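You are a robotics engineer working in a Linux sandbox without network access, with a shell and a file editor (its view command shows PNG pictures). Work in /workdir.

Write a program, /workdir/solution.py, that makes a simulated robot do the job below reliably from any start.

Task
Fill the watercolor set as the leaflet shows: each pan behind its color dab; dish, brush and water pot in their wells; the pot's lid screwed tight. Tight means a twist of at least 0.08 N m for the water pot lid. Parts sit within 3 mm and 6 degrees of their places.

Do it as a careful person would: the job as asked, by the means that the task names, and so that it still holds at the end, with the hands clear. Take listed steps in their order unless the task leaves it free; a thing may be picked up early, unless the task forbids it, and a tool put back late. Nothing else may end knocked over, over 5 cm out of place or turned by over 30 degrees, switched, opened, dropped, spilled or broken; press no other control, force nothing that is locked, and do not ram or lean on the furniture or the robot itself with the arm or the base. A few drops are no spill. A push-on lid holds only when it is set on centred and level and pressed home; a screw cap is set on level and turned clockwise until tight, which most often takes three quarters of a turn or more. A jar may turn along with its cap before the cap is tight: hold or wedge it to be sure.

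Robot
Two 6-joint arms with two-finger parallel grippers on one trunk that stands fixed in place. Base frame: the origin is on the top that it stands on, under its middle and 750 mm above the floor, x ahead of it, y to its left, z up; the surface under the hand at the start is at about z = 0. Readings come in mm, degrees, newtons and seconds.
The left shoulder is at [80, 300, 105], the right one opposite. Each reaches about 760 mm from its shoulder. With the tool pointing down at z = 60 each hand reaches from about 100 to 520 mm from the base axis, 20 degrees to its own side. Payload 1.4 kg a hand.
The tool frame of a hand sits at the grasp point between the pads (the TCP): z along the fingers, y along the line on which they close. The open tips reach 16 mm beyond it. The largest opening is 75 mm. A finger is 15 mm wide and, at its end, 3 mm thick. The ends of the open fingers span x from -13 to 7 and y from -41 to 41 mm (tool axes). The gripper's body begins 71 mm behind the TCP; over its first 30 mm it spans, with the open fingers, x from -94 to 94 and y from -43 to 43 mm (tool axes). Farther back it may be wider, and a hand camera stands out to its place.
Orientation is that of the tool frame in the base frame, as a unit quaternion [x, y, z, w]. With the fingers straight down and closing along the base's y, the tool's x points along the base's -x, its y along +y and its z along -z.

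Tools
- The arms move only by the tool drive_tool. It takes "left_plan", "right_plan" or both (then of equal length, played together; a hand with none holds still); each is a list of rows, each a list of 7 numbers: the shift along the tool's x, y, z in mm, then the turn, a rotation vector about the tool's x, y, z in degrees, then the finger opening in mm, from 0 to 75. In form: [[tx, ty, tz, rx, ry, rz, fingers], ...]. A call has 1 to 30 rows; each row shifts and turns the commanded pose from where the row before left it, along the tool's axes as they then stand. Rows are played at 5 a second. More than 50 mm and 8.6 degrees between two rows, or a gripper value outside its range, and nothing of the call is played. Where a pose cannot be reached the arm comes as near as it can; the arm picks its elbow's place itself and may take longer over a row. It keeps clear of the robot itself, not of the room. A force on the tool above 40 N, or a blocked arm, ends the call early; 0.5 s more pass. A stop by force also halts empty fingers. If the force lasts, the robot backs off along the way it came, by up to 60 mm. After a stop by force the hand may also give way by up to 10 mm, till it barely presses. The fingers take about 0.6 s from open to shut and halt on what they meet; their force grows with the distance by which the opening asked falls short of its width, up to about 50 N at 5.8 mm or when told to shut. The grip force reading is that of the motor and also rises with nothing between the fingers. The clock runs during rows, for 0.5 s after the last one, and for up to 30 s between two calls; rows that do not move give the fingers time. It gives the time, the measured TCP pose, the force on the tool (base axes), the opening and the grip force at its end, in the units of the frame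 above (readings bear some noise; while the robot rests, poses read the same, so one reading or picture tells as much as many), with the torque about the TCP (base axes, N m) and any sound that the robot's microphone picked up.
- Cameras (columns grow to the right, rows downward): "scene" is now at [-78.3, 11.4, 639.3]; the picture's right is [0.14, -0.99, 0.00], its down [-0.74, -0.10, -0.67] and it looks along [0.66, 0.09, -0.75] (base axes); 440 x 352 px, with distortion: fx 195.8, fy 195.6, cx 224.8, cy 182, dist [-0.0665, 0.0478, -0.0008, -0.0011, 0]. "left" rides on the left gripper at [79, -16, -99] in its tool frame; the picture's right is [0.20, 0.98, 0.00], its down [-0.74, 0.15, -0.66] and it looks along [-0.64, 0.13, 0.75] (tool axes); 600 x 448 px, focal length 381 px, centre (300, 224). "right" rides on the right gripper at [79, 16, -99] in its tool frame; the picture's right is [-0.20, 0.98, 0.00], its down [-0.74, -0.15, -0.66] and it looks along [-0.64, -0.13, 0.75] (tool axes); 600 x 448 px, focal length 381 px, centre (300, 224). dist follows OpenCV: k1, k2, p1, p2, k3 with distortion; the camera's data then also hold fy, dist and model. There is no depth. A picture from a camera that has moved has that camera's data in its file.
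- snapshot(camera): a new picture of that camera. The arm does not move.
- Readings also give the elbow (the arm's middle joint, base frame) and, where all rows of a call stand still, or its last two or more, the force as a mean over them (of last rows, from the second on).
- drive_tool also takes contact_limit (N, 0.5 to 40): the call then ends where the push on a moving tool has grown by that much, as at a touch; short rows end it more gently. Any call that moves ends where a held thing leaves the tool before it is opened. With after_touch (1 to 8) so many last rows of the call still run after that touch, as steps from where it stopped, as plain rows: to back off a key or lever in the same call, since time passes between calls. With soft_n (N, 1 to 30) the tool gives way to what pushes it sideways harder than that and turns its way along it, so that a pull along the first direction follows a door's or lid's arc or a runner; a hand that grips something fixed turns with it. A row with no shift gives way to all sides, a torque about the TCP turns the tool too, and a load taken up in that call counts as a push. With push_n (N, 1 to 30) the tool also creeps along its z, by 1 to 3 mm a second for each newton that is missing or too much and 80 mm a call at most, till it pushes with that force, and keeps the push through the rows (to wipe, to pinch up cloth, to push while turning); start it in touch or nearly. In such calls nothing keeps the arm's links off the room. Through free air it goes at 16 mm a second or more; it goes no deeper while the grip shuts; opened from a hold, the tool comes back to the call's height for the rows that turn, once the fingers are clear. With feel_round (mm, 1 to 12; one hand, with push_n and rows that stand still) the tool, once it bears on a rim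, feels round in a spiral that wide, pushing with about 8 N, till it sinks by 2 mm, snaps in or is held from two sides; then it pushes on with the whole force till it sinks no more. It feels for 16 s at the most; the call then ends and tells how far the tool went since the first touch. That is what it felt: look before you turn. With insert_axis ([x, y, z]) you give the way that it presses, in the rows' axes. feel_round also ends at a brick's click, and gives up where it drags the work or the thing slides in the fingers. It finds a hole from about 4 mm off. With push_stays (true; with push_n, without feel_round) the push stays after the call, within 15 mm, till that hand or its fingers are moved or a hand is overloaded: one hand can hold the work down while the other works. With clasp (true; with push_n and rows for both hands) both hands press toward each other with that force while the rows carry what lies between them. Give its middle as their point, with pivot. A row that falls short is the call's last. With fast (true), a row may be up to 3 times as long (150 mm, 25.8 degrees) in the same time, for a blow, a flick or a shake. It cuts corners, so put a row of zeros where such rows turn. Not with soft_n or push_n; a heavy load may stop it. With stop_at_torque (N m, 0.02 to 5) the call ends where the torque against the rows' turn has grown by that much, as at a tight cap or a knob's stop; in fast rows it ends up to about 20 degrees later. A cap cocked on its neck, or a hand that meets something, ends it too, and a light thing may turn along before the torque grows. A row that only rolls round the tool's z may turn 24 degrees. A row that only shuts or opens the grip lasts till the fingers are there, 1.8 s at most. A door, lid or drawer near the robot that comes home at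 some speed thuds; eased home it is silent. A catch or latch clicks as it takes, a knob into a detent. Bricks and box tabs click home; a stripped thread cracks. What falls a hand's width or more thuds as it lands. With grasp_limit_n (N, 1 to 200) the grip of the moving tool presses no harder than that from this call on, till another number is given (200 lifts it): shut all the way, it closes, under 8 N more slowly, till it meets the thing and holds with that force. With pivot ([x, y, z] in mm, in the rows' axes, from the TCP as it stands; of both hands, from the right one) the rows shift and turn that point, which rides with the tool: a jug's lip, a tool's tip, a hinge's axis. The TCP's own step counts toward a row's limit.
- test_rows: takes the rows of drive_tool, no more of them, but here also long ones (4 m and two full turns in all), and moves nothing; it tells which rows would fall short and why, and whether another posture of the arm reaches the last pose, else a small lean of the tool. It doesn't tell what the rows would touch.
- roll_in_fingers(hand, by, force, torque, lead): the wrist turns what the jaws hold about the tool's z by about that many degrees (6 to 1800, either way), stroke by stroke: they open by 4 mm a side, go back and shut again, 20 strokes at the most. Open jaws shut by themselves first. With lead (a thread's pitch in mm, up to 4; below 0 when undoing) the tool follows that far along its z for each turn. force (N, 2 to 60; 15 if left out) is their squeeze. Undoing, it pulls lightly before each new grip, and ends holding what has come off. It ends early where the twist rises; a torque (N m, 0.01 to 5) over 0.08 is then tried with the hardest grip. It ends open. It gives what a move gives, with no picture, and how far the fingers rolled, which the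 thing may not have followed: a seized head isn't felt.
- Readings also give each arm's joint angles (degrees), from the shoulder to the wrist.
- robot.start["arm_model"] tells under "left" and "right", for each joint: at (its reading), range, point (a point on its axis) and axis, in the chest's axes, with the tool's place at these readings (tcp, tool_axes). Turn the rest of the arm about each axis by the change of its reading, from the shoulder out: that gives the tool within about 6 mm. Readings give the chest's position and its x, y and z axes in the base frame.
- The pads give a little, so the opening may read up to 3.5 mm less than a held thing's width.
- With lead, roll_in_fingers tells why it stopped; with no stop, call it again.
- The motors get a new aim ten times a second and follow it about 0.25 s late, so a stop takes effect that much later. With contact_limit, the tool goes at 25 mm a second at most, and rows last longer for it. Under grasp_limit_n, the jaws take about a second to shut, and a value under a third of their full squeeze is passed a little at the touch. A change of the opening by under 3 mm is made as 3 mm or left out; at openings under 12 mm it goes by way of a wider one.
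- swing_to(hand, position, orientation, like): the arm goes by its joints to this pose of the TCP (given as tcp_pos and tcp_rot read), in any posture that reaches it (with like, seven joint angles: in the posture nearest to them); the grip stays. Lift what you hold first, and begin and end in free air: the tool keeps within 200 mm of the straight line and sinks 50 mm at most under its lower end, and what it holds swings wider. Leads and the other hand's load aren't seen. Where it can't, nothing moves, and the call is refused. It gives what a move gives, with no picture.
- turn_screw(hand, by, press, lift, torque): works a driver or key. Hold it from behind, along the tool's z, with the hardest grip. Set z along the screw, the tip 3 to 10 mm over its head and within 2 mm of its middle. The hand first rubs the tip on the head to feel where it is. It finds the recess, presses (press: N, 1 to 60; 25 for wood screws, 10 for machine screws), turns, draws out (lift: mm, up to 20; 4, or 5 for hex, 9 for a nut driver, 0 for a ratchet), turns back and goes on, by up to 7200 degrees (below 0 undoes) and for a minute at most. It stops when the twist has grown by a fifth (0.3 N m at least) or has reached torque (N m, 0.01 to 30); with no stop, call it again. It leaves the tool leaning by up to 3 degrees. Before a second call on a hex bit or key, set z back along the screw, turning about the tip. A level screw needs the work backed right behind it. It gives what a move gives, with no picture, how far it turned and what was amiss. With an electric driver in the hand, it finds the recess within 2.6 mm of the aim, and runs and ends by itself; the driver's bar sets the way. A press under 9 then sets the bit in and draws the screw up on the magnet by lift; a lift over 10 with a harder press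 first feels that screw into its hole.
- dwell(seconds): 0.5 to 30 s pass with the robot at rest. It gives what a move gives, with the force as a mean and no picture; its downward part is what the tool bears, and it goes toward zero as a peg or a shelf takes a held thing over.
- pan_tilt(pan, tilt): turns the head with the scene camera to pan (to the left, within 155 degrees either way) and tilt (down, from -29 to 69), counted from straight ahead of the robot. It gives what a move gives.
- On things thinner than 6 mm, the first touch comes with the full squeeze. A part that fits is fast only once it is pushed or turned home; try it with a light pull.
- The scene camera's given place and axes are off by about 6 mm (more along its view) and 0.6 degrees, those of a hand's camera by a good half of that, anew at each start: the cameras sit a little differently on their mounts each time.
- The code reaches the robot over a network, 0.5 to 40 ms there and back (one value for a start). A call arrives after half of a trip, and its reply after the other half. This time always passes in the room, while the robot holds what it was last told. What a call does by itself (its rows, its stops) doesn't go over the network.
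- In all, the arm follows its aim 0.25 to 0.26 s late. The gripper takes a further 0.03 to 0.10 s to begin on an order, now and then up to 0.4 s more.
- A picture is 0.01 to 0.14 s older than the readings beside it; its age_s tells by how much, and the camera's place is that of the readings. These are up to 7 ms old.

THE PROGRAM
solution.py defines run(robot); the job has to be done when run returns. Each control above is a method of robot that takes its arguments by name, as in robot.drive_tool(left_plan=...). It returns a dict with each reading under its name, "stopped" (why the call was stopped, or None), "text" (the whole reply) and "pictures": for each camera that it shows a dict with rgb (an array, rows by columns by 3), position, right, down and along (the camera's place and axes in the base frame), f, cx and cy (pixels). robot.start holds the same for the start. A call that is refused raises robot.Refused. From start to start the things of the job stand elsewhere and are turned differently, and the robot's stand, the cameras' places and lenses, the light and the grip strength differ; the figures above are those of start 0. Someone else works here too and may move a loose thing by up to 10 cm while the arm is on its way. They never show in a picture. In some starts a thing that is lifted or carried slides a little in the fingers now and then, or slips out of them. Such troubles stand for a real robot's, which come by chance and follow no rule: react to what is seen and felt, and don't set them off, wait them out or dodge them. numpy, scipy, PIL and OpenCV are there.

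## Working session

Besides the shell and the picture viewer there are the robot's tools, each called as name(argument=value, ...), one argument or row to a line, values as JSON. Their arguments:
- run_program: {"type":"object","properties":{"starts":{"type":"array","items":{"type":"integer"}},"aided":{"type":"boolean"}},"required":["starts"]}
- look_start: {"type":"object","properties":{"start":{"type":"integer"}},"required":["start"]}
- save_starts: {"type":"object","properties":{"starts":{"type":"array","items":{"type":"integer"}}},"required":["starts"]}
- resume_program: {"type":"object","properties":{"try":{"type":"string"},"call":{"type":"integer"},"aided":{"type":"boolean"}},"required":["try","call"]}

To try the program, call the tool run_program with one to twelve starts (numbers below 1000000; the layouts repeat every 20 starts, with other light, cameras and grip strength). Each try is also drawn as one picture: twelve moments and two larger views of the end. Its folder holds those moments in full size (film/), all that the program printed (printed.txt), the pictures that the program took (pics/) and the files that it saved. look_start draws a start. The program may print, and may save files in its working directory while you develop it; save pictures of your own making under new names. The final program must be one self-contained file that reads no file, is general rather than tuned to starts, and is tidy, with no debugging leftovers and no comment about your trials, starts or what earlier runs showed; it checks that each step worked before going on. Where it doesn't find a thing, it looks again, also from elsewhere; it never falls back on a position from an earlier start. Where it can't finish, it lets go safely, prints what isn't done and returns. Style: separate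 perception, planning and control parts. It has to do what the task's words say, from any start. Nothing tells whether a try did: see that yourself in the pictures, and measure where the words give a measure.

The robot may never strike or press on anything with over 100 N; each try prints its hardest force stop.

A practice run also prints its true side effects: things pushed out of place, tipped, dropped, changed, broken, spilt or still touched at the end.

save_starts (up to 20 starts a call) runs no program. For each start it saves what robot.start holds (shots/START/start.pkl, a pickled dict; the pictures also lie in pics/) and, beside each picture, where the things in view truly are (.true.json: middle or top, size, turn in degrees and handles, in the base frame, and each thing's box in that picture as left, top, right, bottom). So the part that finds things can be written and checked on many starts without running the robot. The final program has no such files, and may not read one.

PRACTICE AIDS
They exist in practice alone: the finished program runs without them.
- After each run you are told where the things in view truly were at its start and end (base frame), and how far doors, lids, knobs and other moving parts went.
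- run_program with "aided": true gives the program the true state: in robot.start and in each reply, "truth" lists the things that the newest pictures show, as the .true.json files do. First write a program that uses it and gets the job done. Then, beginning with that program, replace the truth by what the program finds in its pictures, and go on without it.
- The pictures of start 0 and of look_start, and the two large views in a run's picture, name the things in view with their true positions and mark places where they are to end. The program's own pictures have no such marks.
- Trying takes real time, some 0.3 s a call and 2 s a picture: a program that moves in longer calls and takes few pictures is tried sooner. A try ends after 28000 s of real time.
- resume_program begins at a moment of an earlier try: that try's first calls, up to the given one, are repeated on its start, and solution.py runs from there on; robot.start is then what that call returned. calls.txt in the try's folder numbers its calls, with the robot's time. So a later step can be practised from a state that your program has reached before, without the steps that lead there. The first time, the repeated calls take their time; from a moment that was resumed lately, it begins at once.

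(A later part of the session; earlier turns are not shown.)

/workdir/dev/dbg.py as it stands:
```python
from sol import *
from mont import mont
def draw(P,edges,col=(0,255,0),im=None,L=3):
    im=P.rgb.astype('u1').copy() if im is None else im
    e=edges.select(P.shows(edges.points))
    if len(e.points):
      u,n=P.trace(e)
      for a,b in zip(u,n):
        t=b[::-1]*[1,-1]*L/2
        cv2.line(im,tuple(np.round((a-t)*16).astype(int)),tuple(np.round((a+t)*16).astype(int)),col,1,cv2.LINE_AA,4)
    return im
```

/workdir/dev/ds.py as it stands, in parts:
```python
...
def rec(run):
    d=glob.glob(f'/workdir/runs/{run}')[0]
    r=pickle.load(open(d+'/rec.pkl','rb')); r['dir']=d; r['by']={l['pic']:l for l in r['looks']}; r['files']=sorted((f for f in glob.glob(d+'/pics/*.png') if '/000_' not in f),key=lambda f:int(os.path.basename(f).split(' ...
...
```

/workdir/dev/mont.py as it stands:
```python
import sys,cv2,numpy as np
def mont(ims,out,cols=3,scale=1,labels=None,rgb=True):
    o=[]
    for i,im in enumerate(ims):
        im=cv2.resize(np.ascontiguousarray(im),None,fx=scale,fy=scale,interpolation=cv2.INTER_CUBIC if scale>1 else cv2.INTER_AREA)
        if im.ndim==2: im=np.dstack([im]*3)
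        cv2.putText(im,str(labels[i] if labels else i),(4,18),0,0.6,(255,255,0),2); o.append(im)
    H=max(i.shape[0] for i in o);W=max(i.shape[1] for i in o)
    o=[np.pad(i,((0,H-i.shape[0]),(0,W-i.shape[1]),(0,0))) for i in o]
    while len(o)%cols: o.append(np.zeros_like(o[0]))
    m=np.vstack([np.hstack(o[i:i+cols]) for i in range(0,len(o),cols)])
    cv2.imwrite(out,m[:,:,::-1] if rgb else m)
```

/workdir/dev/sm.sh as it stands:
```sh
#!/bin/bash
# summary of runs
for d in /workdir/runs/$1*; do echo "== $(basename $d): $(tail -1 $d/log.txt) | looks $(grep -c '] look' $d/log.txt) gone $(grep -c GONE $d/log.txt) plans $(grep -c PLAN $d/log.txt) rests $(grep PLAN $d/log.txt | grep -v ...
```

```bash
cd /workdir/dev; ./sm.sh 011 3; python3 - <<'EOF'
from ds import *
for run in ('011_start0','011_start1','011_start2'):
    s=[]
    for l in rec(run)['looks']:
        for x in l['truth']:
            if x['name']=='wooden pan holder':
                v=(*x['centre'][:2],x['yaw'])
                if not s or s[-1][1]!=v: s.append((l['pic'],v))
    print(run,s)
EOF
cd ../runs/011_start0; sed -n '/FILL brush/,$p' log.txt | cut -c1-170 | grep -v "upd pan" | head -90
```

```text
== 011_start0: [445   770s] END real 983 cpu 82 | looks 108 gone 1 plans 17 rests 0
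dish: the dish is not as it was seen before
not done: []
[435   753s]    STOP drive_tool stopped in row 13 (right hand): the torque grew by the amount asked; the commanded pose is now the measured one
[439   760s]    STOP drive_tool stopped in row 4 (right hand): the torque grew by the amount asked; the commanded pose is now the measured one
== 011_start1: [539   959s] END real 1198 cpu 192 | looks 154 gone 8 plans 18 rests 1
brush: the fingers missed the brush
water pot: the fingers missed the water pot
not done: ['pan 1 of the back row', 'water pot', 'lid']
== 011_start2: [570  1078s] END real 1455 cpu 234 | looks 149 gone 3 plans 24 rests 0
lid: the lid does not go in
lid: the arm was stopped on its way
not done: ['pan 6 of the back row', 'dish', 'brush', 'water pot', 'lid']
[427   764s]    STOP drive_tool stopped in row 4 (left hand): the arm was blocked (arm near the robot's body); the commanded pose is now the measured one
[496   889s]    STOP drive_tool stopped in row 15 (left hand): the force on the tool passed its limit at 40 N (the readings are from after the stop); the commanded pose i
== 011_start5: [  0     0s] END real 0 cpu 1 | looks 0 gone 0 plans 0 rests 0
Refused: 75.1 is not a number from 0 to 75
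011_start0 [(7, (285.0, 120.0, -90.0))]
011_start1 [(7, (285.0, 120.0, -90.0))]
011_start2 [(7, (235.0, 170.0, -90.0))]
[355   599s] FILL brush
[355   599s] PLAN brush: left w8.0 brush [124.6   0.6  22.8] y-90 t0 ERR[ 0.6  0.6 -0.2] dy-0.0 tt15 tilt 0->0 rest None cpu 0.0
[356   604s]    follow 20 err [ 1.4 -2.2  1.6 -0.1  0.1 -0.2] F [ 0.4  0.  -0.7] gap 31.7
[357   609s]    follow 20 err [-0.4  0.7 -0.  -0.2 -0.2  0.2] F [-0.1 -0.4  0.5] gap 33.5
[358   609s] look left pic101 at [124.1   2.   74.4] sup 0.94 n 83 corr [-0.1  0.3 -0.3 -0.2  0.   0.1] cpu 0.2 parts 16
[358   609s]      upd brush [124.5   0.6  22.6] y-90 t0 ERR[ 0.5  0.6 -0.4] dy0.1 tt15 r172
[359   610s]    settle 1 calls err [ 1.1  1.  -0.8 -0.2 -0.1  0.1] F [ 0.1 -0.1  0.2]
[362   613s]    settle 3 calls err [-0.2 -0.1 -1.5  0.2  0.1 -0.1] F [0.3 0.4 0.3]
[363   615s]    grip gap 6.8
[365   620s]    follow 12 err [ 1.7  1.3 -1.7 -0.2  0.1 -0.2] F [ 1.1 -0.4 -0.6] gap 6.8
[366   620s] look left pic102 at [-49.7  42.8  61.4] sup 0.91 n 116 corr [0.4 1.  0.1 0.  0.1 0.1] cpu 0.7 parts 15
[366   620s]      held brush [-49.6  42.3  48.5] y-90 t0 ERR[0.4 1.3 0.5] dy-0.1 tt15 d [-0.1  0.1 -0.1 -0.  -0.1  0.1] sup 0.94 n 37
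[369   623s]    settle 3 calls err [-0.9 -0.8 -1.2  0.1  0.2  0.3] F [-0.3  0.3  1.2]
[372   626s]    settle 3 calls err [-0.3 -0.9  1.1 -0.  -0.1  0.2] F [ 0.9 -2.6 11.4]
[372   626s]    release [-0.3 -1.6  3.6 -0.  -0.1  0.2]
[374   629s]    follow 2 err [-1.5  0.2 -3.4  0.1  0.1 -0.2] F [ 0.7  0.4 -1.7] gap 20.9
[376   630s] look left pic103 at [-52.9  39.1  81.1] sup 0.92 n 129 corr [ 0.2  0.2 -0.1  0.  -0.   0.1] cpu 1.3 parts 16
[377   633s]    follow 6 err [ 0.8 -0.5 -1.2 -0.  -0.2 -0.4] F [ 0.   0.9 -1. ] gap 31.7
[378   633s] look left pic104 at [-104.    40.1  124.2] sup 0.95 n 188 corr [ 0.1  0.7  0.4 -0.   0.1  0.1] cpu 2.6 parts 16
[379   638s]    follow 9 err [ 0.9 -2.3 -1.3 -0.1  0.1 -0.4] F [ 0.   0.  -0.1] gap 31.7
[380   638s] look left pic105 at [  1.1 118.7  98.7] sup 0.86 n 169 corr [ 0.2  1.   0.1  0.  -0.   0.1] cpu 0.2 parts 16
[381   641s]    follow 9 err [ 0.6 -0.6 -1.8 -0.4 -0.  -0.5] F [ 1.1 -0.3 -0.2] gap 31.7
[382   641s] look left pic106 at [-69.4 119.6  98.2] sup 0.90 n 173 corr [-0.   0.2  0.   0.   0.1 -0.1] cpu 0.2 parts 16
[382   641s]      upd brush [-51.9  40.   29.3] y-90 t0 ERR[ 0.1  4.  -0.7] dy0.0 tt15 r215
[382   641s] FILL water pot
[382   641s] PLAN water pot: right w36.0 water pot [   5.5 -271.9   32.9] y81 t0 ERR[ 0.5  0.1 -0.1] dy-0.2 tt0 tilt 10->10 rest None cpu 0.0
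[383   644s]    follow 12 err [ 0.8  0.7 -2.5 -0.2 -0.1 -0.2] F [-0.2  0.4  0.1] gap 31.7
[384   649s]    follow 11 err [ 1.2 -1.   1.1 -0.4 -0.  -0.1] F [0.7 0.1 0.1] gap 60.5
[385   649s] look right pic107 at [   5.4 -282.7   86.3] sup 0.89 n 170 corr [ 0.3 -0.5  0.2  0.   0.1 -0.2] cpu 0.1 parts 16
[385   649s]      upd water pot [   4.9 -271.9   33.4] y81 t0 ERR[-0.1  0.1  0.4] dy-0.0 tt0 r177
[386   650s]    settle 1 calls err [ 0.6 -1.   1.  -0.5 -0.1 -0.2] F [-0.3  0.3  0.4]
[389   654s]    settle 3 calls err [-1.3 -1.4 -0.5  0.   0.1 -0. ] F [0.6 1.3 1.2]
[390   656s]    grip gap 35.3
[392   661s]    follow 16 err [ 0.5 -0.  -1.2  0.3  0.2  0.1] F [1.1 1.5 0. ] gap 35.3
[393   661s] look right pic108 at [ 35.1 -98.1  79.6] sup 0.94 n 67 corr [ 0.5  0.   0.   0.1  0.1 -0. ] cpu 0.2 parts 15
[393   661s]      held water pot [ 38.4 -97.9  64.9] y0 t1 ERR[ 0.4  0.1 -0.1] dy0.0 tt0 d [ 0.7  0.2  0.3 -0.1  0.2  0. ] sup 0.88 n 75
[396   664s]    settle 3 calls err [ 0.3 -0.4  0.8 -0.1 -0.1  0. ] F [-0.7 -0.8 -1.1]
[397   668s]    follow 5 err [-0.5 -0.2  1.6  0.3  0.5  0.5] F [-0.3 -0.8  3. ] gap 35.3
[398   668s] look right pic109 at [ 34.5 -98.5  53.8] sup 0.95 n 53 corr [ 0.3 -0.1  0.6  0.1  0.  -0.1] cpu 0.1 parts 15
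[398   668s]      held water pot [ 37.9 -98.3  39.2] y1 t0 ERR[0.9 0.7 0.2] dy0.6 tt0 d [-0.3 -0.   0.  -0.1 -0.6 -0.1] sup 0.87 n 57
[398   668s]    release [-0.2 -0.1  0.6  0.5 -0.   0.6]
[400   671s]    follow 2 err [ 0.4  0.2 -1.5 -0.2  0.1  0.1] F [ 0.4  0.1 -0.6] gap 49.3
[402   672s] look right pic110 at [ 31.3 -98.2  90.6] sup 0.95 n 69 corr [ 0.  -0.1 -0.1  0.   0.   0. ] cpu 0.1 parts 16
[402   672s]      upd water pot [ 38.1 -98.1  38.5] y0 t0 ERR[ 1.1  0.9 -0.5] dy0.0 tt0 r174
[402   672s] FILL lid
[402   672s] PLAN lid: right w33.0 lid [  23.6 -402.9   18.6] y1 t0 ERR[-0.4  0.1  0.6] dy0.0 tt0 tilt 0->0 rest None cpu 0.0
[403   676s]    follow 18 err [ 0.2  0.4  1.7 -0.1 -0.1  0.1] F [0.5 0.7 0.1] gap 57.2
[404   676s] look right pic111 at [  23.  -402.6   71.6] sup 1.00 n 33 corr [-0.2 -0.1 -0.2 -0.   0.   0. ] cpu 0.1 parts 16
[404   676s]      upd lid [  23.8 -402.9   18.6] y1 t0 ERR[-0.2  0.1  0.6] dy0.0 tt0 r176
[406   678s]    settle 2 calls err [ 0.1  0.5  0.3  0.   0.3 -0.2] F [ 0.4  0.5 -0.4]
[408   680s]    settle 2 calls err [ 0.4 -0.2 -0.9  0.   0.   0.2] F [ 0.   0.2 -0.6]
[409   682s]    grip gap 32.0
[411   688s]    follow 18 err [ 1.7 -1.4  0.5  0.3 -0.3  0.4] F [-0.5 -0.6 -0.7] gap 32.0
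[412   688s] look right pic112 at [ 40.2 -99.5  94.1] sup 0.85 n 75 corr [ 0.  -0.1 -0.1 -0.   0.1 -0. ] cpu 0.2 parts 15
[412   688s]      held lid [ 40.1 -99.5  81.7] y0 t0 ERR[0.1 0.5 0.7] dy0.0 tt1 d [-0.2  0.  -0.3  0.1  0.   0. ] sup 0.88 n 45
[415   691s]    settle 3 calls err [-0.6  0.1 -0.6  0.2 -0.2 -0.1] F [ 0.1  0.3 -0.1]
[416   694s]    follow 5 err [ 0.8 -0.2  2.  -0.2 -0.5 -0.3] F [1.2 1.6 0.6] gap 32.0
[417   694s] look right pic113 at [ 38.5 -97.8  74.2] sup 0.95 n 60 corr [-0.5  0.5  0.1 -0.1 -0.   0.1] cpu 0.2 parts 15
[417   694s]      held lid [ 38.4 -97.8  62. ] y-0 t2 ERR[-0.6  0.2  1. ] dy0.0 tt1 d [ 0.3  0.  -0.1  0.1  2.3 -0. ] sup 0.91 n 45
[417   694s]    release [ 0.1  0.2  0.7 -0.4  1.8 -0.2]
[419   701s]    follow 23 err [ 0.5 -1.1 -0.2 -0.2 -0.1 -0.7] F [ 0.8  1.  -0.3] gap 46.1
[419   701s]    settle 0 calls err [ 0.5 -1.1 -0.2 -0.2 -0.1 -0.7] F [ 0.8  1.  -0.3]
[420   702s]    grip gap 32.0
[421   709s]    follow 28 err [-0.5 -0.3  2.4 -0.1 -0.1  0. ] F [1.6 1.  6.1] gap 32.0 T 0.01 yaw -30
[423   716s]    follow 28 err [-0.4 -0.4  1.6  0.  -0.3 -0.5] F [0.7 2.  0.3] gap 46.8
[424   717s]    settle 1 calls err [-0.5 -0.3  0.6 -0.1 -0.3 -0.2] F [-0.2 -0.4  0. ]
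[425   718s]    grip gap 31.7
[426   725s]    follow 28 err [ 0.3 -0.5  1.1  0.1  0.1  0.2] F [1.8 1.5 3.2] gap 31.7 T 0.02 yaw -30
[428   732s]    follow 27 err [ 0.4  0.1 -0.1 -0.  -0.1 -0.2] F [ 1.3  0.4 -0.2] gap 46.8
[428   732s]    settle 0 calls err [ 0.4  0.1 -0.1 -0.  -0.1 -0.2] F [ 1.3  0.4 -0.2]
[429   733s]    grip gap 32.0
[430   739s]    follow 28 err [-0.6  0.   1.5 -0.2 -0.2  0.4] F [ 1.4 -0.2  4.3] gap 32.0 T 0.01 yaw -30
[432   746s]    follow 27 err [ 0.8 -1.5 -0.8 -0.1 -0.  -0.3] F [1.3 1.3 0.7] gap 46.8
[433   747s]    settle 1 calls err [ 0.6  0.1  0.7  0.   0.  -0.1] F [-1.7 -1.4  0.5]
[434   749s]    grip gap 32.0
[435   753s]    STOP drive_tool stopped in row 13 (right hand): the torque grew by the amount asked; the commanded pose is now the measured one
[435   753s]    follow 28 err [  1.3  -1.7   1.7  -0.5   0.6 100.6] F [0.3 1.8 2.3] gap 32.0 T 0.03 yaw 71
[437   757s]    follow 11 err [ 0.8  0.4 -0.9 -0.1  0.1 -0.6] F [0.5 1.1 0.2] gap 47.2
[437   757s]    settle 0 calls err [ 0.8  0.4 -0.9 -0.1  0.1 -0.6] F [0.5 1.1 0.2]
[438   759s]    grip gap 32.0
[439   760s]    STOP drive_tool stopped in row 4 (right hand): the torque grew by the amount asked; the commanded pose is now the measured one
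[439   760s]    follow 28 err [  1.8  -1.    1.9  -0.2   0.5 159.4] F [-0.1  1.5  2.1] gap 32.0 T -0.05 yaw 129
[442   762s]    follow 2 err [ 0.4 -0.3 -1.3  0.3 -0.2 -0.1] F [-0.2 -0.6 -0.9] gap 47.2
[444   764s] look right pic114 at [ 39.  -98.4 106.7] sup 0.95 n 177 corr [-0.5  0.9 -0.5 -0.   0.4  0.1] cpu 2.0 parts 16
[444   764s]      upd lid [ 38.1 -98.1  57. ] y0 t0 ERR[ 0.1 -0.1  0. ] dy0.0 tt0 r173
[445   770s]    follow 20 err [-1.4  0.6 -3.3 -0.  -0.  -0.2] F [-0.3 -0.3  0.7] gap 29.9
[445   770s] END real 983 cpu 82
```

```bash
cd /workdir; ls; ls src dev; wc -l src/*.py; ls runs 2>/dev/null | tail -20
```

```text
dev
pics
runs
shots
solution.py
src
start0
v
dev:
V.pkl
V2.pkl
__pycache__
ba.py
ba2.py
base.py
cfg.py
cols.pkl
dbg.py
devtrace.py
ds.py
ed.py
ef.py
f1.py
f2.py
g1.py
g2.py
ke.py
ke2.py
ke2f.py
ke3.py
ke4.py
kin.py
meas.py
meas2.py
meas3.py
meas4.py
meas5.py
mont.py
sm.sh
sol.py
t1.py
t2.py
t3.py
t4.py
t5.py
t6.py
t7.py
t_br.py
t_cal.py
t_cal2.py
t_cal3.py
t_det.py
t_fake.py
t_kin.py
views.pkl
wrapper.py

src:
build.py
p0_head.py
p1_edges.py
p2_kin.py
p3_marks.py
p4_shapes.py
p5_scene.py
p6_plan.py
p7_arm.py
p8_job.py
    4 src/build.py
  150 src/p0_head.py
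  261 src/p1_edges.py
  150 src/p2_kin.py
   94 src/p3_marks.py
  303 src/p4_shapes.py
  181 src/p5_scene.py
  312 src/p6_plan.py
  149 src/p7_arm.py
  262 src/p8_job.py
 1866 total
002_start1
003_start0
004_start0
004_start13
004_start15
005_start9
006_start0
007_start0
008_start0
009_start0
010_start0
011_start0
011_start1
011_start2
011_start5
```

```bash
cd /workdir; cat src/p0*.py src/p1*.py
```

```text
"""Fill the watercolor set: pans, brush, dish, water pot and the pot's lid.

All work is done in the *set frame*: its origin lies on the table under the middle of the wooden
holder, x points away from the robot, y to the left and z up. Lengths are in mm, angles in degrees.
The arms' readings are several degrees off, so each hand camera picture of the holder or the board
also calibrates its arm.
"""
import itertools
from dataclasses import dataclass, field
from typing import NamedTuple

import cv2
import numpy as np
from scipy.ndimage import gaussian_filter1d
from scipy.optimize import linear_sum_assignment
from scipy.spatial import ConvexHull
from scipy.spatial.transform import Rotation

# ======================================================================================
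# Dimensions of the set and of the hand
# ======================================================================================

BOARD_MIDDLE, BOARD_HALF, BOARD_TOP, BOARD_RIM = np.array([20.0, 0.0]), np.array([135.0, 440.0]), 12.0, 6.1
REST_MIDDLE, REST_HALF, REST_FLOOR, REST_TOP = (124.5, 0.0), (8.5, 39.0), 19.0, 25.0  # the brush's two rests
HOLDER_HALF, HOLDER_TOP = np.array([70.0, 135.0]), 30.0
PAN_WELLS = [(x, 112.0 - 29.0 * k) for x in (46.0, -6.0) for k in range(6)]  # in the leaflet's order
PAN_WELL_HALF = (16.33, 11.33)
DAB_OFFSET, DAB_HALF = -22.5, (4.0, 9.8)
BRUSH_WELL, BRUSH_WELL_HALF = (-51.9, 40.0), (4.35, 71.5)
DISH_WELL, DISH_WELL_RADIUS = (-29.9, -94.1), 26.4
POT_WELL, POT_WELL_HALF = (38.1, -98.1), (18.33, 18.33)
PAN_WELL_DEPTH, BRUSH_WELL_DEPTH, DISH_WELL_DEPTH, POT_WELL_DEPTH = 6.0, 4.7, 5.0, 12.0
LID_DEPTH, LID_TRAVEL, LID_LEAD = 8.0, 4.3, 3.0  # how far the tight lid reaches down the neck, and how far it screws
LEAFLET_FOOT, LEAFLET_LEAN = 166.0, 24.0

FULL_OPENING = 75.0
# A finger's outline as its camera sees it (tool axes; y counts outward from the jaw's face).
FINGER_OUTLINE = np.array([[6.03, 22.35, -48.0], [5.74, 7.61, -12.24], [5.68, 2.69, 15.58],
                           [4.39, 0.25, 16.03], [-7.62, -0.35, 13.05], [-68.0, 3.08, -55.0]])
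# A finger's cross-sections: z, far x, inner y, outer y.
FINGER_SECTIONS = [(16.0, -6.5, 0.0, 2.7), (-12.0, -30.0, 1.0, 7.6), (-50.0, -64.0, 3.0, 23.0),
                   (-66.0, -76.0, 3.5, 25.0)]
FINGER_NEAR_X = 6.0


# ======================================================================================
# Geometry
# ======================================================================================

X_AXIS, Y_AXIS, UP = np.eye(3)


def turn(vector):
    """Rotation matrix of a rotation vector in degrees."""
    return cv2.Rodrigues(np.radians(np.asarray(vector, float)))[0]


def turn_vector(matrix):
    return np.degrees(Rotation.from_matrix(matrix).as_rotvec())


def pose(position=(0, 0, 0), rotation=None):
    result = np.eye(4)
    result[:3, 3] = position
    if rotation is not None:
        result[:3, :3] = rotation
    return result


def flat_pose(x, y, z, yaw=0.0):
    return pose((x, y, z), turn((0, 0, yaw)))


def inverse(frame):
    return np.linalg.inv(frame)


def place_points(frame, points):
    return np.asarray(points, float) @ frame[:3, :3].T + frame[:3, 3]


def shifted(frame, shift):
    """The frame (or stack of frames) moved along the outer axes."""
    result = np.array(frame)
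    result[..., :3, 3] += shift
    return result


def nudged(frame, twist):
    """The frame shifted by twist[:3] and turned about its own origin by twist[3:] (outer axes)."""
    return pose(frame[:3, 3] + twist[:3], turn(twist[3:]) @ frame[:3, :3])


def twist_between(start, end):
    """The twist for which nudged(start, twist) is end."""
    return np.r_[end[:3, 3] - start[:3, 3], turn_vector(end[:3, :3] @ start[:3, :3].T)]


def apart(first, second):
    """Distance and angle between two poses."""
    twist = twist_between(first, second)
    return np.linalg.norm(twist[:3]), np.linalg.norm(twist[3:])


def unit(vector):
    vector = np.asarray(vector, float)
    return vector / np.maximum(np.linalg.norm(vector, axis=-1, keepdims=True), 1e-9)


def angle_between(first, second):
    return np.degrees(np.arccos(np.clip(unit(first) @ unit(second), -1, 1)))


def pointing_down(yaw, pitch=0.0, roll=0.0):
    """Tool rotation with the fingers down, the camera looking toward yaw, the fingers pitched that way."""
    return turn((0, 0, yaw)) @ turn((0, -pitch, 0)) @ turn((roll, 0, 0)) @ np.diag([-1.0, 1.0, -1.0])


def spread(*deviations):
    """Covariance of independent values with these standard deviations."""
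    return np.diag(np.square(np.concatenate([np.atleast_1d(d) for d in deviations]).astype(float)))


def box_corners(half, bottom, top):
    return np.array(list(itertools.product((-half[0], half[0]), (-half[1], half[1]), (bottom, top))), float)


def cylinder_corners(radius, bottom, top):
    angles = np.radians(np.arange(0, 360, 22.5))
    return np.array([(radius * np.cos(a), radius * np.sin(a), z) for a in angles for z in (bottom, top)])


def finger_pieces(gap):
    """Corners of the convex pieces of both fingers, in the tool frame."""
    pieces = []
    for side in (1, -1):
        rings = [[(x, side * (gap / 2 + y), z) for x in (FINGER_NEAR_X, far) for y in (inner, outer)]
                 for z, far, inner, outer in FINGER_SECTIONS]
        pieces += [np.array(lower + upper) for lower, upper in zip(rings, rings[1:])]
    return pieces


def ground_height(x, y):
    """Height of what a part would rest on at these places."""
    tops = ((BOARD_MIDDLE, BOARD_HALF, BOARD_TOP), ((0, 0), HOLDER_HALF, HOLDER_TOP),
            (REST_MIDDLE, (3, REST_HALF[1]), REST_FLOOR))
    return np.max([top * ((np.abs(x - middle[0]) < half[0]) & (np.abs(y - middle[1]) < half[1]))
                   for middle, half, top in tops], axis=0)


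# ======================================================================================
# Perception: pictures and edge fitting
# ======================================================================================

ANY_CHANGE = np.zeros(3)
BRIGHTER = unit([0.3, 0.59, 0.11])
WOODIER = unit([0.8, 0.5, 0.15])
WHITER = unit([0.45, 0.6, 0.66])
YELLOWER = unit([0.5, 0.55, -0.65])


class Edges(NamedTuple):
    """Points on a model's edges, each with the edge's direction, a vector toward the edge's outer
    side and the color change expected toward that side."""
    points: np.ndarray
    along: np.ndarray
    outward: np.ndarray
    change: np.ndarray

    @staticmethod
    def join(pieces):
        return Edges(*(np.concatenate(column) for column in zip(*pieces)))

    def select(self, keep):
        return Edges(*(column[keep] for column in self))

    def placed(self, frame):
        rotation = frame[:3, :3].T
        return Edges(place_points(frame, self.points), self.along @ rotation, self.outward @ rotation, self.change)


def line_edges(start, end, outward, change, count, span=(0.08, 0.92)):
    start, end = np.asarray(start, float), np.asarray(end, float)
    points = start + np.linspace(*span, count)[:, None] * (end - start)
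    return Edges(points, *(np.tile(np.asarray(v, float), (count, 1)) for v in (unit(end - start), outward, change)))


def rectangle_edges(middle, half, z, change, spacing, corner=1.5):
    pieces = []
    for axis, side in itertools.product((0, 1), (1, -1)):
        outward, along = side * np.eye(3)[axis], np.eye(3)[1 - axis]
        centre, reach = np.r_[middle, z] + outward * half[axis], half[1 - axis] - corner
        count = max(2, int(2 * reach / spacing) + 1)
        pieces.append(line_edges(centre - along * reach, centre + along * reach, outward, change, count, (0, 1)))
    return Edges.join(pieces)


def ring_edges(middle, radius, z, change, count):
    angles = np.linspace(0, 2 * np.pi, count, endpoint=False)
    outward = np.c_[np.cos(angles), np.sin(angles), np.zeros(count)]
    return Edges(np.r_[middle, z] + radius * outward, np.cross(UP, outward), outward, np.tile(change, (count, 1)))


def box_silhouette(half, bottom, top, eye, change, spacing):
    """The edges that bound an upright box as it is seen from eye."""
    middle, half = np.array([0, 0, (bottom + top) / 2]), np.r_[half, (top - bottom) / 2]
    pieces = []
    for (i, j, k), a, b in itertools.product(((0, 1, 2), (0, 2, 1), (1, 2, 0)), (1, -1), (1, -1)):
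        if (a * (eye - middle)[i] > half[i]) != (b * (eye - middle)[j] > half[j]):
            outward = a * np.eye(3)[i] + b * np.eye(3)[j]
            centre, along = middle + outward * half, np.eye(3)[k] * half[k]
            count = max(2, int(2 * half[k] / spacing))
            pieces.append(line_edges(centre - along, centre + along, outward, change, count, (0.12, 0.88)))
    return Edges.join(pieces)


def cone_sides(radii, heights, eye, change, count):
    """The two lines that bound a cylinder or a slim cone as it is seen from eye."""
    offset = np.arccos(np.clip(radii[0] / max(np.hypot(*eye[:2]), 1e-6), -1, 1))
    pieces = []
    for angle in np.arctan2(eye[1], eye[0]) + np.array([offset, -offset]):
        outward = np.array([np.cos(angle), np.sin(angle), 0])
        start, end = (outward * r + UP * z for r, z in zip(radii, heights))
        pieces.append(line_edges(start, end, outward, change, count))
    return Edges.join(pieces)


def cylinder_silhouette(radius, bottom, top, eye, change, count):
    pieces = [cone_sides((radius, radius), (bottom, top), eye, change, 2)]
    for z, side in ((top, 1), (bottom, -1)):
        ring = ring_edges((0, 0), radius, z, change, count)
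        wall_seen = ring.outward @ eye > radius
        ring = ring._replace(outward=ring.outward + side * UP)
        pieces.append(ring.select(wall_seen != (side * (eye[2] - z) > 0)))
    return Edges.join(pieces)


class Solid:
    """A convex body that hides what lies behind it."""

    def __init__(self, corners, margin):
        planes = np.unique(ConvexHull(corners).equations.round(6), axis=0)
        self.normals, self.offsets = planes[:, :3], planes[:, 3] - margin

    def hides(self, points, eye):
        start, rate = self.normals @ eye + self.offsets, (points - eye) @ self.normals.T
        crossing = -start / np.where(np.abs(rate) < 1e-9, 1e-9, rate)
        enters = np.where(rate < 0, crossing, 0).max(axis=1)
        leaves = np.where(rate >= 0, crossing, 1).min(axis=1)
        return enters < leaves


def in_sight(points, eye, solids):
    seen = np.ones(len(points), bool)
    for solid in solids:
        seen &= ~solid.hides(points, eye)
    return seen


def sample(image, pixels):
    """The image's values at these pixels (an array whose last axis holds column and row)."""
    grid = pixels.reshape(len(pixels), -1, 2).astype(np.float32)
    values = [cv2.remap(image, grid[i:i + 30000], None, cv2.INTER_LINEAR, borderMode=cv2.BORDER_REPLICATE)
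              for i in range(0, len(grid), 30000)]
    return np.concatenate(values).reshape(*pixels.shape[:-1], -1)


class Picture:
    """A hand camera's picture with the camera's pose and the bodies that block its view."""
    BODY_ROW = 385  # the gripper's body fills the rows from here on

    def __init__(self, data, camera):
        self.rgb = data["rgb"].astype(np.float32)
        self.size = np.array(self.rgb.shape[1::-1])
        self.focal, self.centre = data["f"], np.array([data["cx"] - 0.5, data["cy"] - 1.0])
        self.camera = camera
        self.blockers = []
        self._slopes = None

    @property
    def eye(self):
        return self.camera[:3, 3]

    def project(self, points):
        local = (points - self.eye) @ self.camera[:3, :3]
        depth = np.maximum(local[..., 2:], 1.0)
        return local[..., :2] / depth * self.focal + self.centre

    def on_plane(self, pixels, height):
        """Where the rays through these pixels meet the level plane at this height."""
        pixels = np.asarray(pixels, float)
        rays = np.concatenate([(pixels - self.centre) / self.focal, np.ones(pixels.shape[:-1] + (1,))], axis=-1)
        rays = rays @ self.camera[:3, :3].T
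        return self.eye + rays * (height - self.eye[2]) / np.minimum(rays[..., 2:], -1e-3)

    def swing(self, point, shift):
        """The turn about the eye that moves a point by this many pixels."""
        ray = self.camera[:3, :3] @ np.r_[(self.project(point) + shift - self.centre) / self.focal, 1]
        return pose(self.eye, turn(np.degrees(np.cross(unit(point - self.eye), unit(ray))))) @ pose(-self.eye)

    def within(self, pixels, border=4):
        return ((pixels >= border) & (pixels <= (self.size[0] - 1 - border, self.BODY_ROW))).all(axis=-1)

    def shows(self, points, border=4):
        shown = self.within(self.project(points), border) & ((points - self.eye) @ self.camera[:3, 2] > 20)
        shown[shown] = in_sight(points[shown], self.eye, self.blockers)
        return shown

    def trace(self, edges):
        """Pixels of the edge points, and the edges' normals in the picture."""
        pixels = self.project(edges.points)
        normals = unit(self.project(edges.points + 0.2 * edges.along) - pixels)[:, ::-1] * (1, -1)
        outward = self.project(edges.points + 0.2 * edges.outward) - pixels
        return pixels, normals * np.where((normals * outward).sum(axis=1, keepdims=True) < 0, -1, 1)

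    def crossings(self, pixels, normals, change, reach):
        """Offsets and strengths of the three best edges that cross each normal within reach."""
        steps = np.arange(-reach - 2, reach + 2.01, 0.5)
        sideways = (normals[:, ::-1] * (1, -1))[:, None, None] * np.arange(-1.5, 2)[:, None]
        profile = sample(self.rgb, (pixels[:, None] + normals[:, None] * steps[:, None])[:, :, None] + sideways)
        strength = edge_strength(2 * gaussian_filter1d(profile.mean(axis=2), 1.3, axis=1, order=1), change)
        before, here, after = strength[:, :-2], strength[:, 1:-1], strength[:, 2:]
        peaks = np.where((here > before) & (here >= after) & (np.abs(steps[1:-1]) <= reach), here, 0)
        offsets = steps[1:-1] + 0.25 * (before - after) / np.minimum(before - 2 * here + after, -1e-6)
        best = np.argsort(-peaks, axis=1)[:, :3]
        return np.take_along_axis(offsets, best, 1), np.take_along_axis(peaks, best, 1)

    def match(self, pixels, normals, change):
        """How well blurred edges bear out each of many placements; pixels is points x placements x 2."""
        if self._slopes is None:
            smooth = cv2.GaussianBlur(self.rgb, (0, 0), 2.0)
            self._slopes = [cv2.Sobel(smooth, -1, *order, scale=0.125) for order in ((1, 0), (0, 1))]
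        slope = sum(sample(self._slopes[k], pixels) * normals[:, None, k:k + 1] for k in (0, 1))
        strength = edge_strength(slope, change)
        return (strength / (np.abs(strength) + 5) * self.within(pixels)).sum(axis=0)

    def best_shift(self, edges, radius, step):
        """The shift in the picture that lays these edges best on those seen, and its score."""
        pixels, normals = self.trace(edges)
        offsets = np.arange(-(radius // step), radius // step + 1) * float(step)
        shifts = np.array(list(itertools.product(offsets, offsets)))
        scores = self.match(pixels[:, None] + shifts, normals, edges.change)
        return shifts[scores.argmax()], scores.max()

    def color_at(self, points):
        """Median color over those of the points that the picture shows, or None if they are too few."""
        shown = self.shows(points)
        if shown.sum() < min(12, 0.5 * len(points)):
            return None
        return np.median(sample(self.rgb, self.project(points[shown])), axis=0)


def edge_strength(slope, change):
    """Color slopes (points x places x 3) measured along the expected change, or by size if none is."""
    directed = np.einsum("npc,nc->np", slope, change.astype(slope.dtype))
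    return np.where(change.any(axis=1)[:, None], directed, np.linalg.norm(slope, axis=2))


class Fit(NamedTuple):
    pose: np.ndarray
    information: np.ndarray  # what the pictures alone tell about a twist of the pose
    support: float           # share of the visible edge points that lie on an edge
    weakest: float           # the same share among the edges that face the least supported way
    count: int               # how many edge points were visible


def fit_edges(views, start, covariance, reaches=(8, 4, 2), expected=None):
    """Moves a model from start until its edges lie on those in the pictures.

    views holds pairs of a picture and a function that gives the model's edges as seen from a point
    of the model's frame. covariance tells how far the pose may lie from expected (or start).
    """
    current, expected = start, start if expected is None else expected
    prior = np.linalg.inv(covariance)
    for reach in reaches:
        found = []
        for picture, model in views:
            edges = model(place_points(inverse(current), picture.eye))
            edges = edges.select(picture.shows(place_points(current, edges.points)))
            if len(edges.points):
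                pixels, normals = picture.trace(edges.placed(current))
                offsets, strengths = picture.crossings(pixels, normals, edges.change, reach)
                places = (pixels * normals).sum(axis=1, keepdims=True) + offsets
                found.append((picture, edges.points, normals, places, np.clip((strengths - 2) / 10, 0, 1)))
        if not found:
            return Fit(start, np.zeros((6, 6)), 0.0, 0.0, 0)
        for scale in np.maximum(reach / np.linspace(2, 4, 4), 0.6):
            rates, misses, trust = map(np.concatenate, zip(*(edge_misses(current, scale, *f) for f in found)))
            weighted = rates.T * trust / (1 + (misses / scale) ** 2) ** 2 / (0.7 * scale) ** 2
            information = weighted @ rates
            pull = weighted @ misses + prior @ twist_between(current, expected)
            current = nudged(current, np.linalg.solve(information + prior, pull))
    support = np.minimum(4 * trust, 1) * np.exp(-(misses / 1.1) ** 2)
    normals = np.concatenate([f[2] for f in found])
    alike = normals @ normals.T > 0.85
    weakest = np.min((alike @ support + 2 * support.mean()) / (alike.sum(axis=1) + 2))
    return Fit(current, information, float(support.mean()), float(weakest), len(misses))


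def edge_misses(frame, scale, picture, points, normals, places, trust):
    """For each edge point: how its pixel follows a twist, and miss and trust of its likeliest crossing."""
    points = place_points(frame, points)
    misses = places - (picture.project(points) * normals).sum(axis=1, keepdims=True)
    choice = np.arange(len(points)), (trust / (1 + (misses / scale) ** 2) ** 2).argmax(axis=1)
    local = (points - picture.eye) @ picture.camera[:3, :3]
    depth = np.maximum(local[:, 2:], 1.0)
    slope = np.c_[normals, -(normals * local[:, :2]).sum(axis=1, keepdims=True) / depth] * picture.focal / depth
    slope = slope @ picture.camera[:3, :3].T
    return np.c_[slope, np.radians(np.cross(points - frame[:3, 3], slope))], misses[choice], trust[choice]
```

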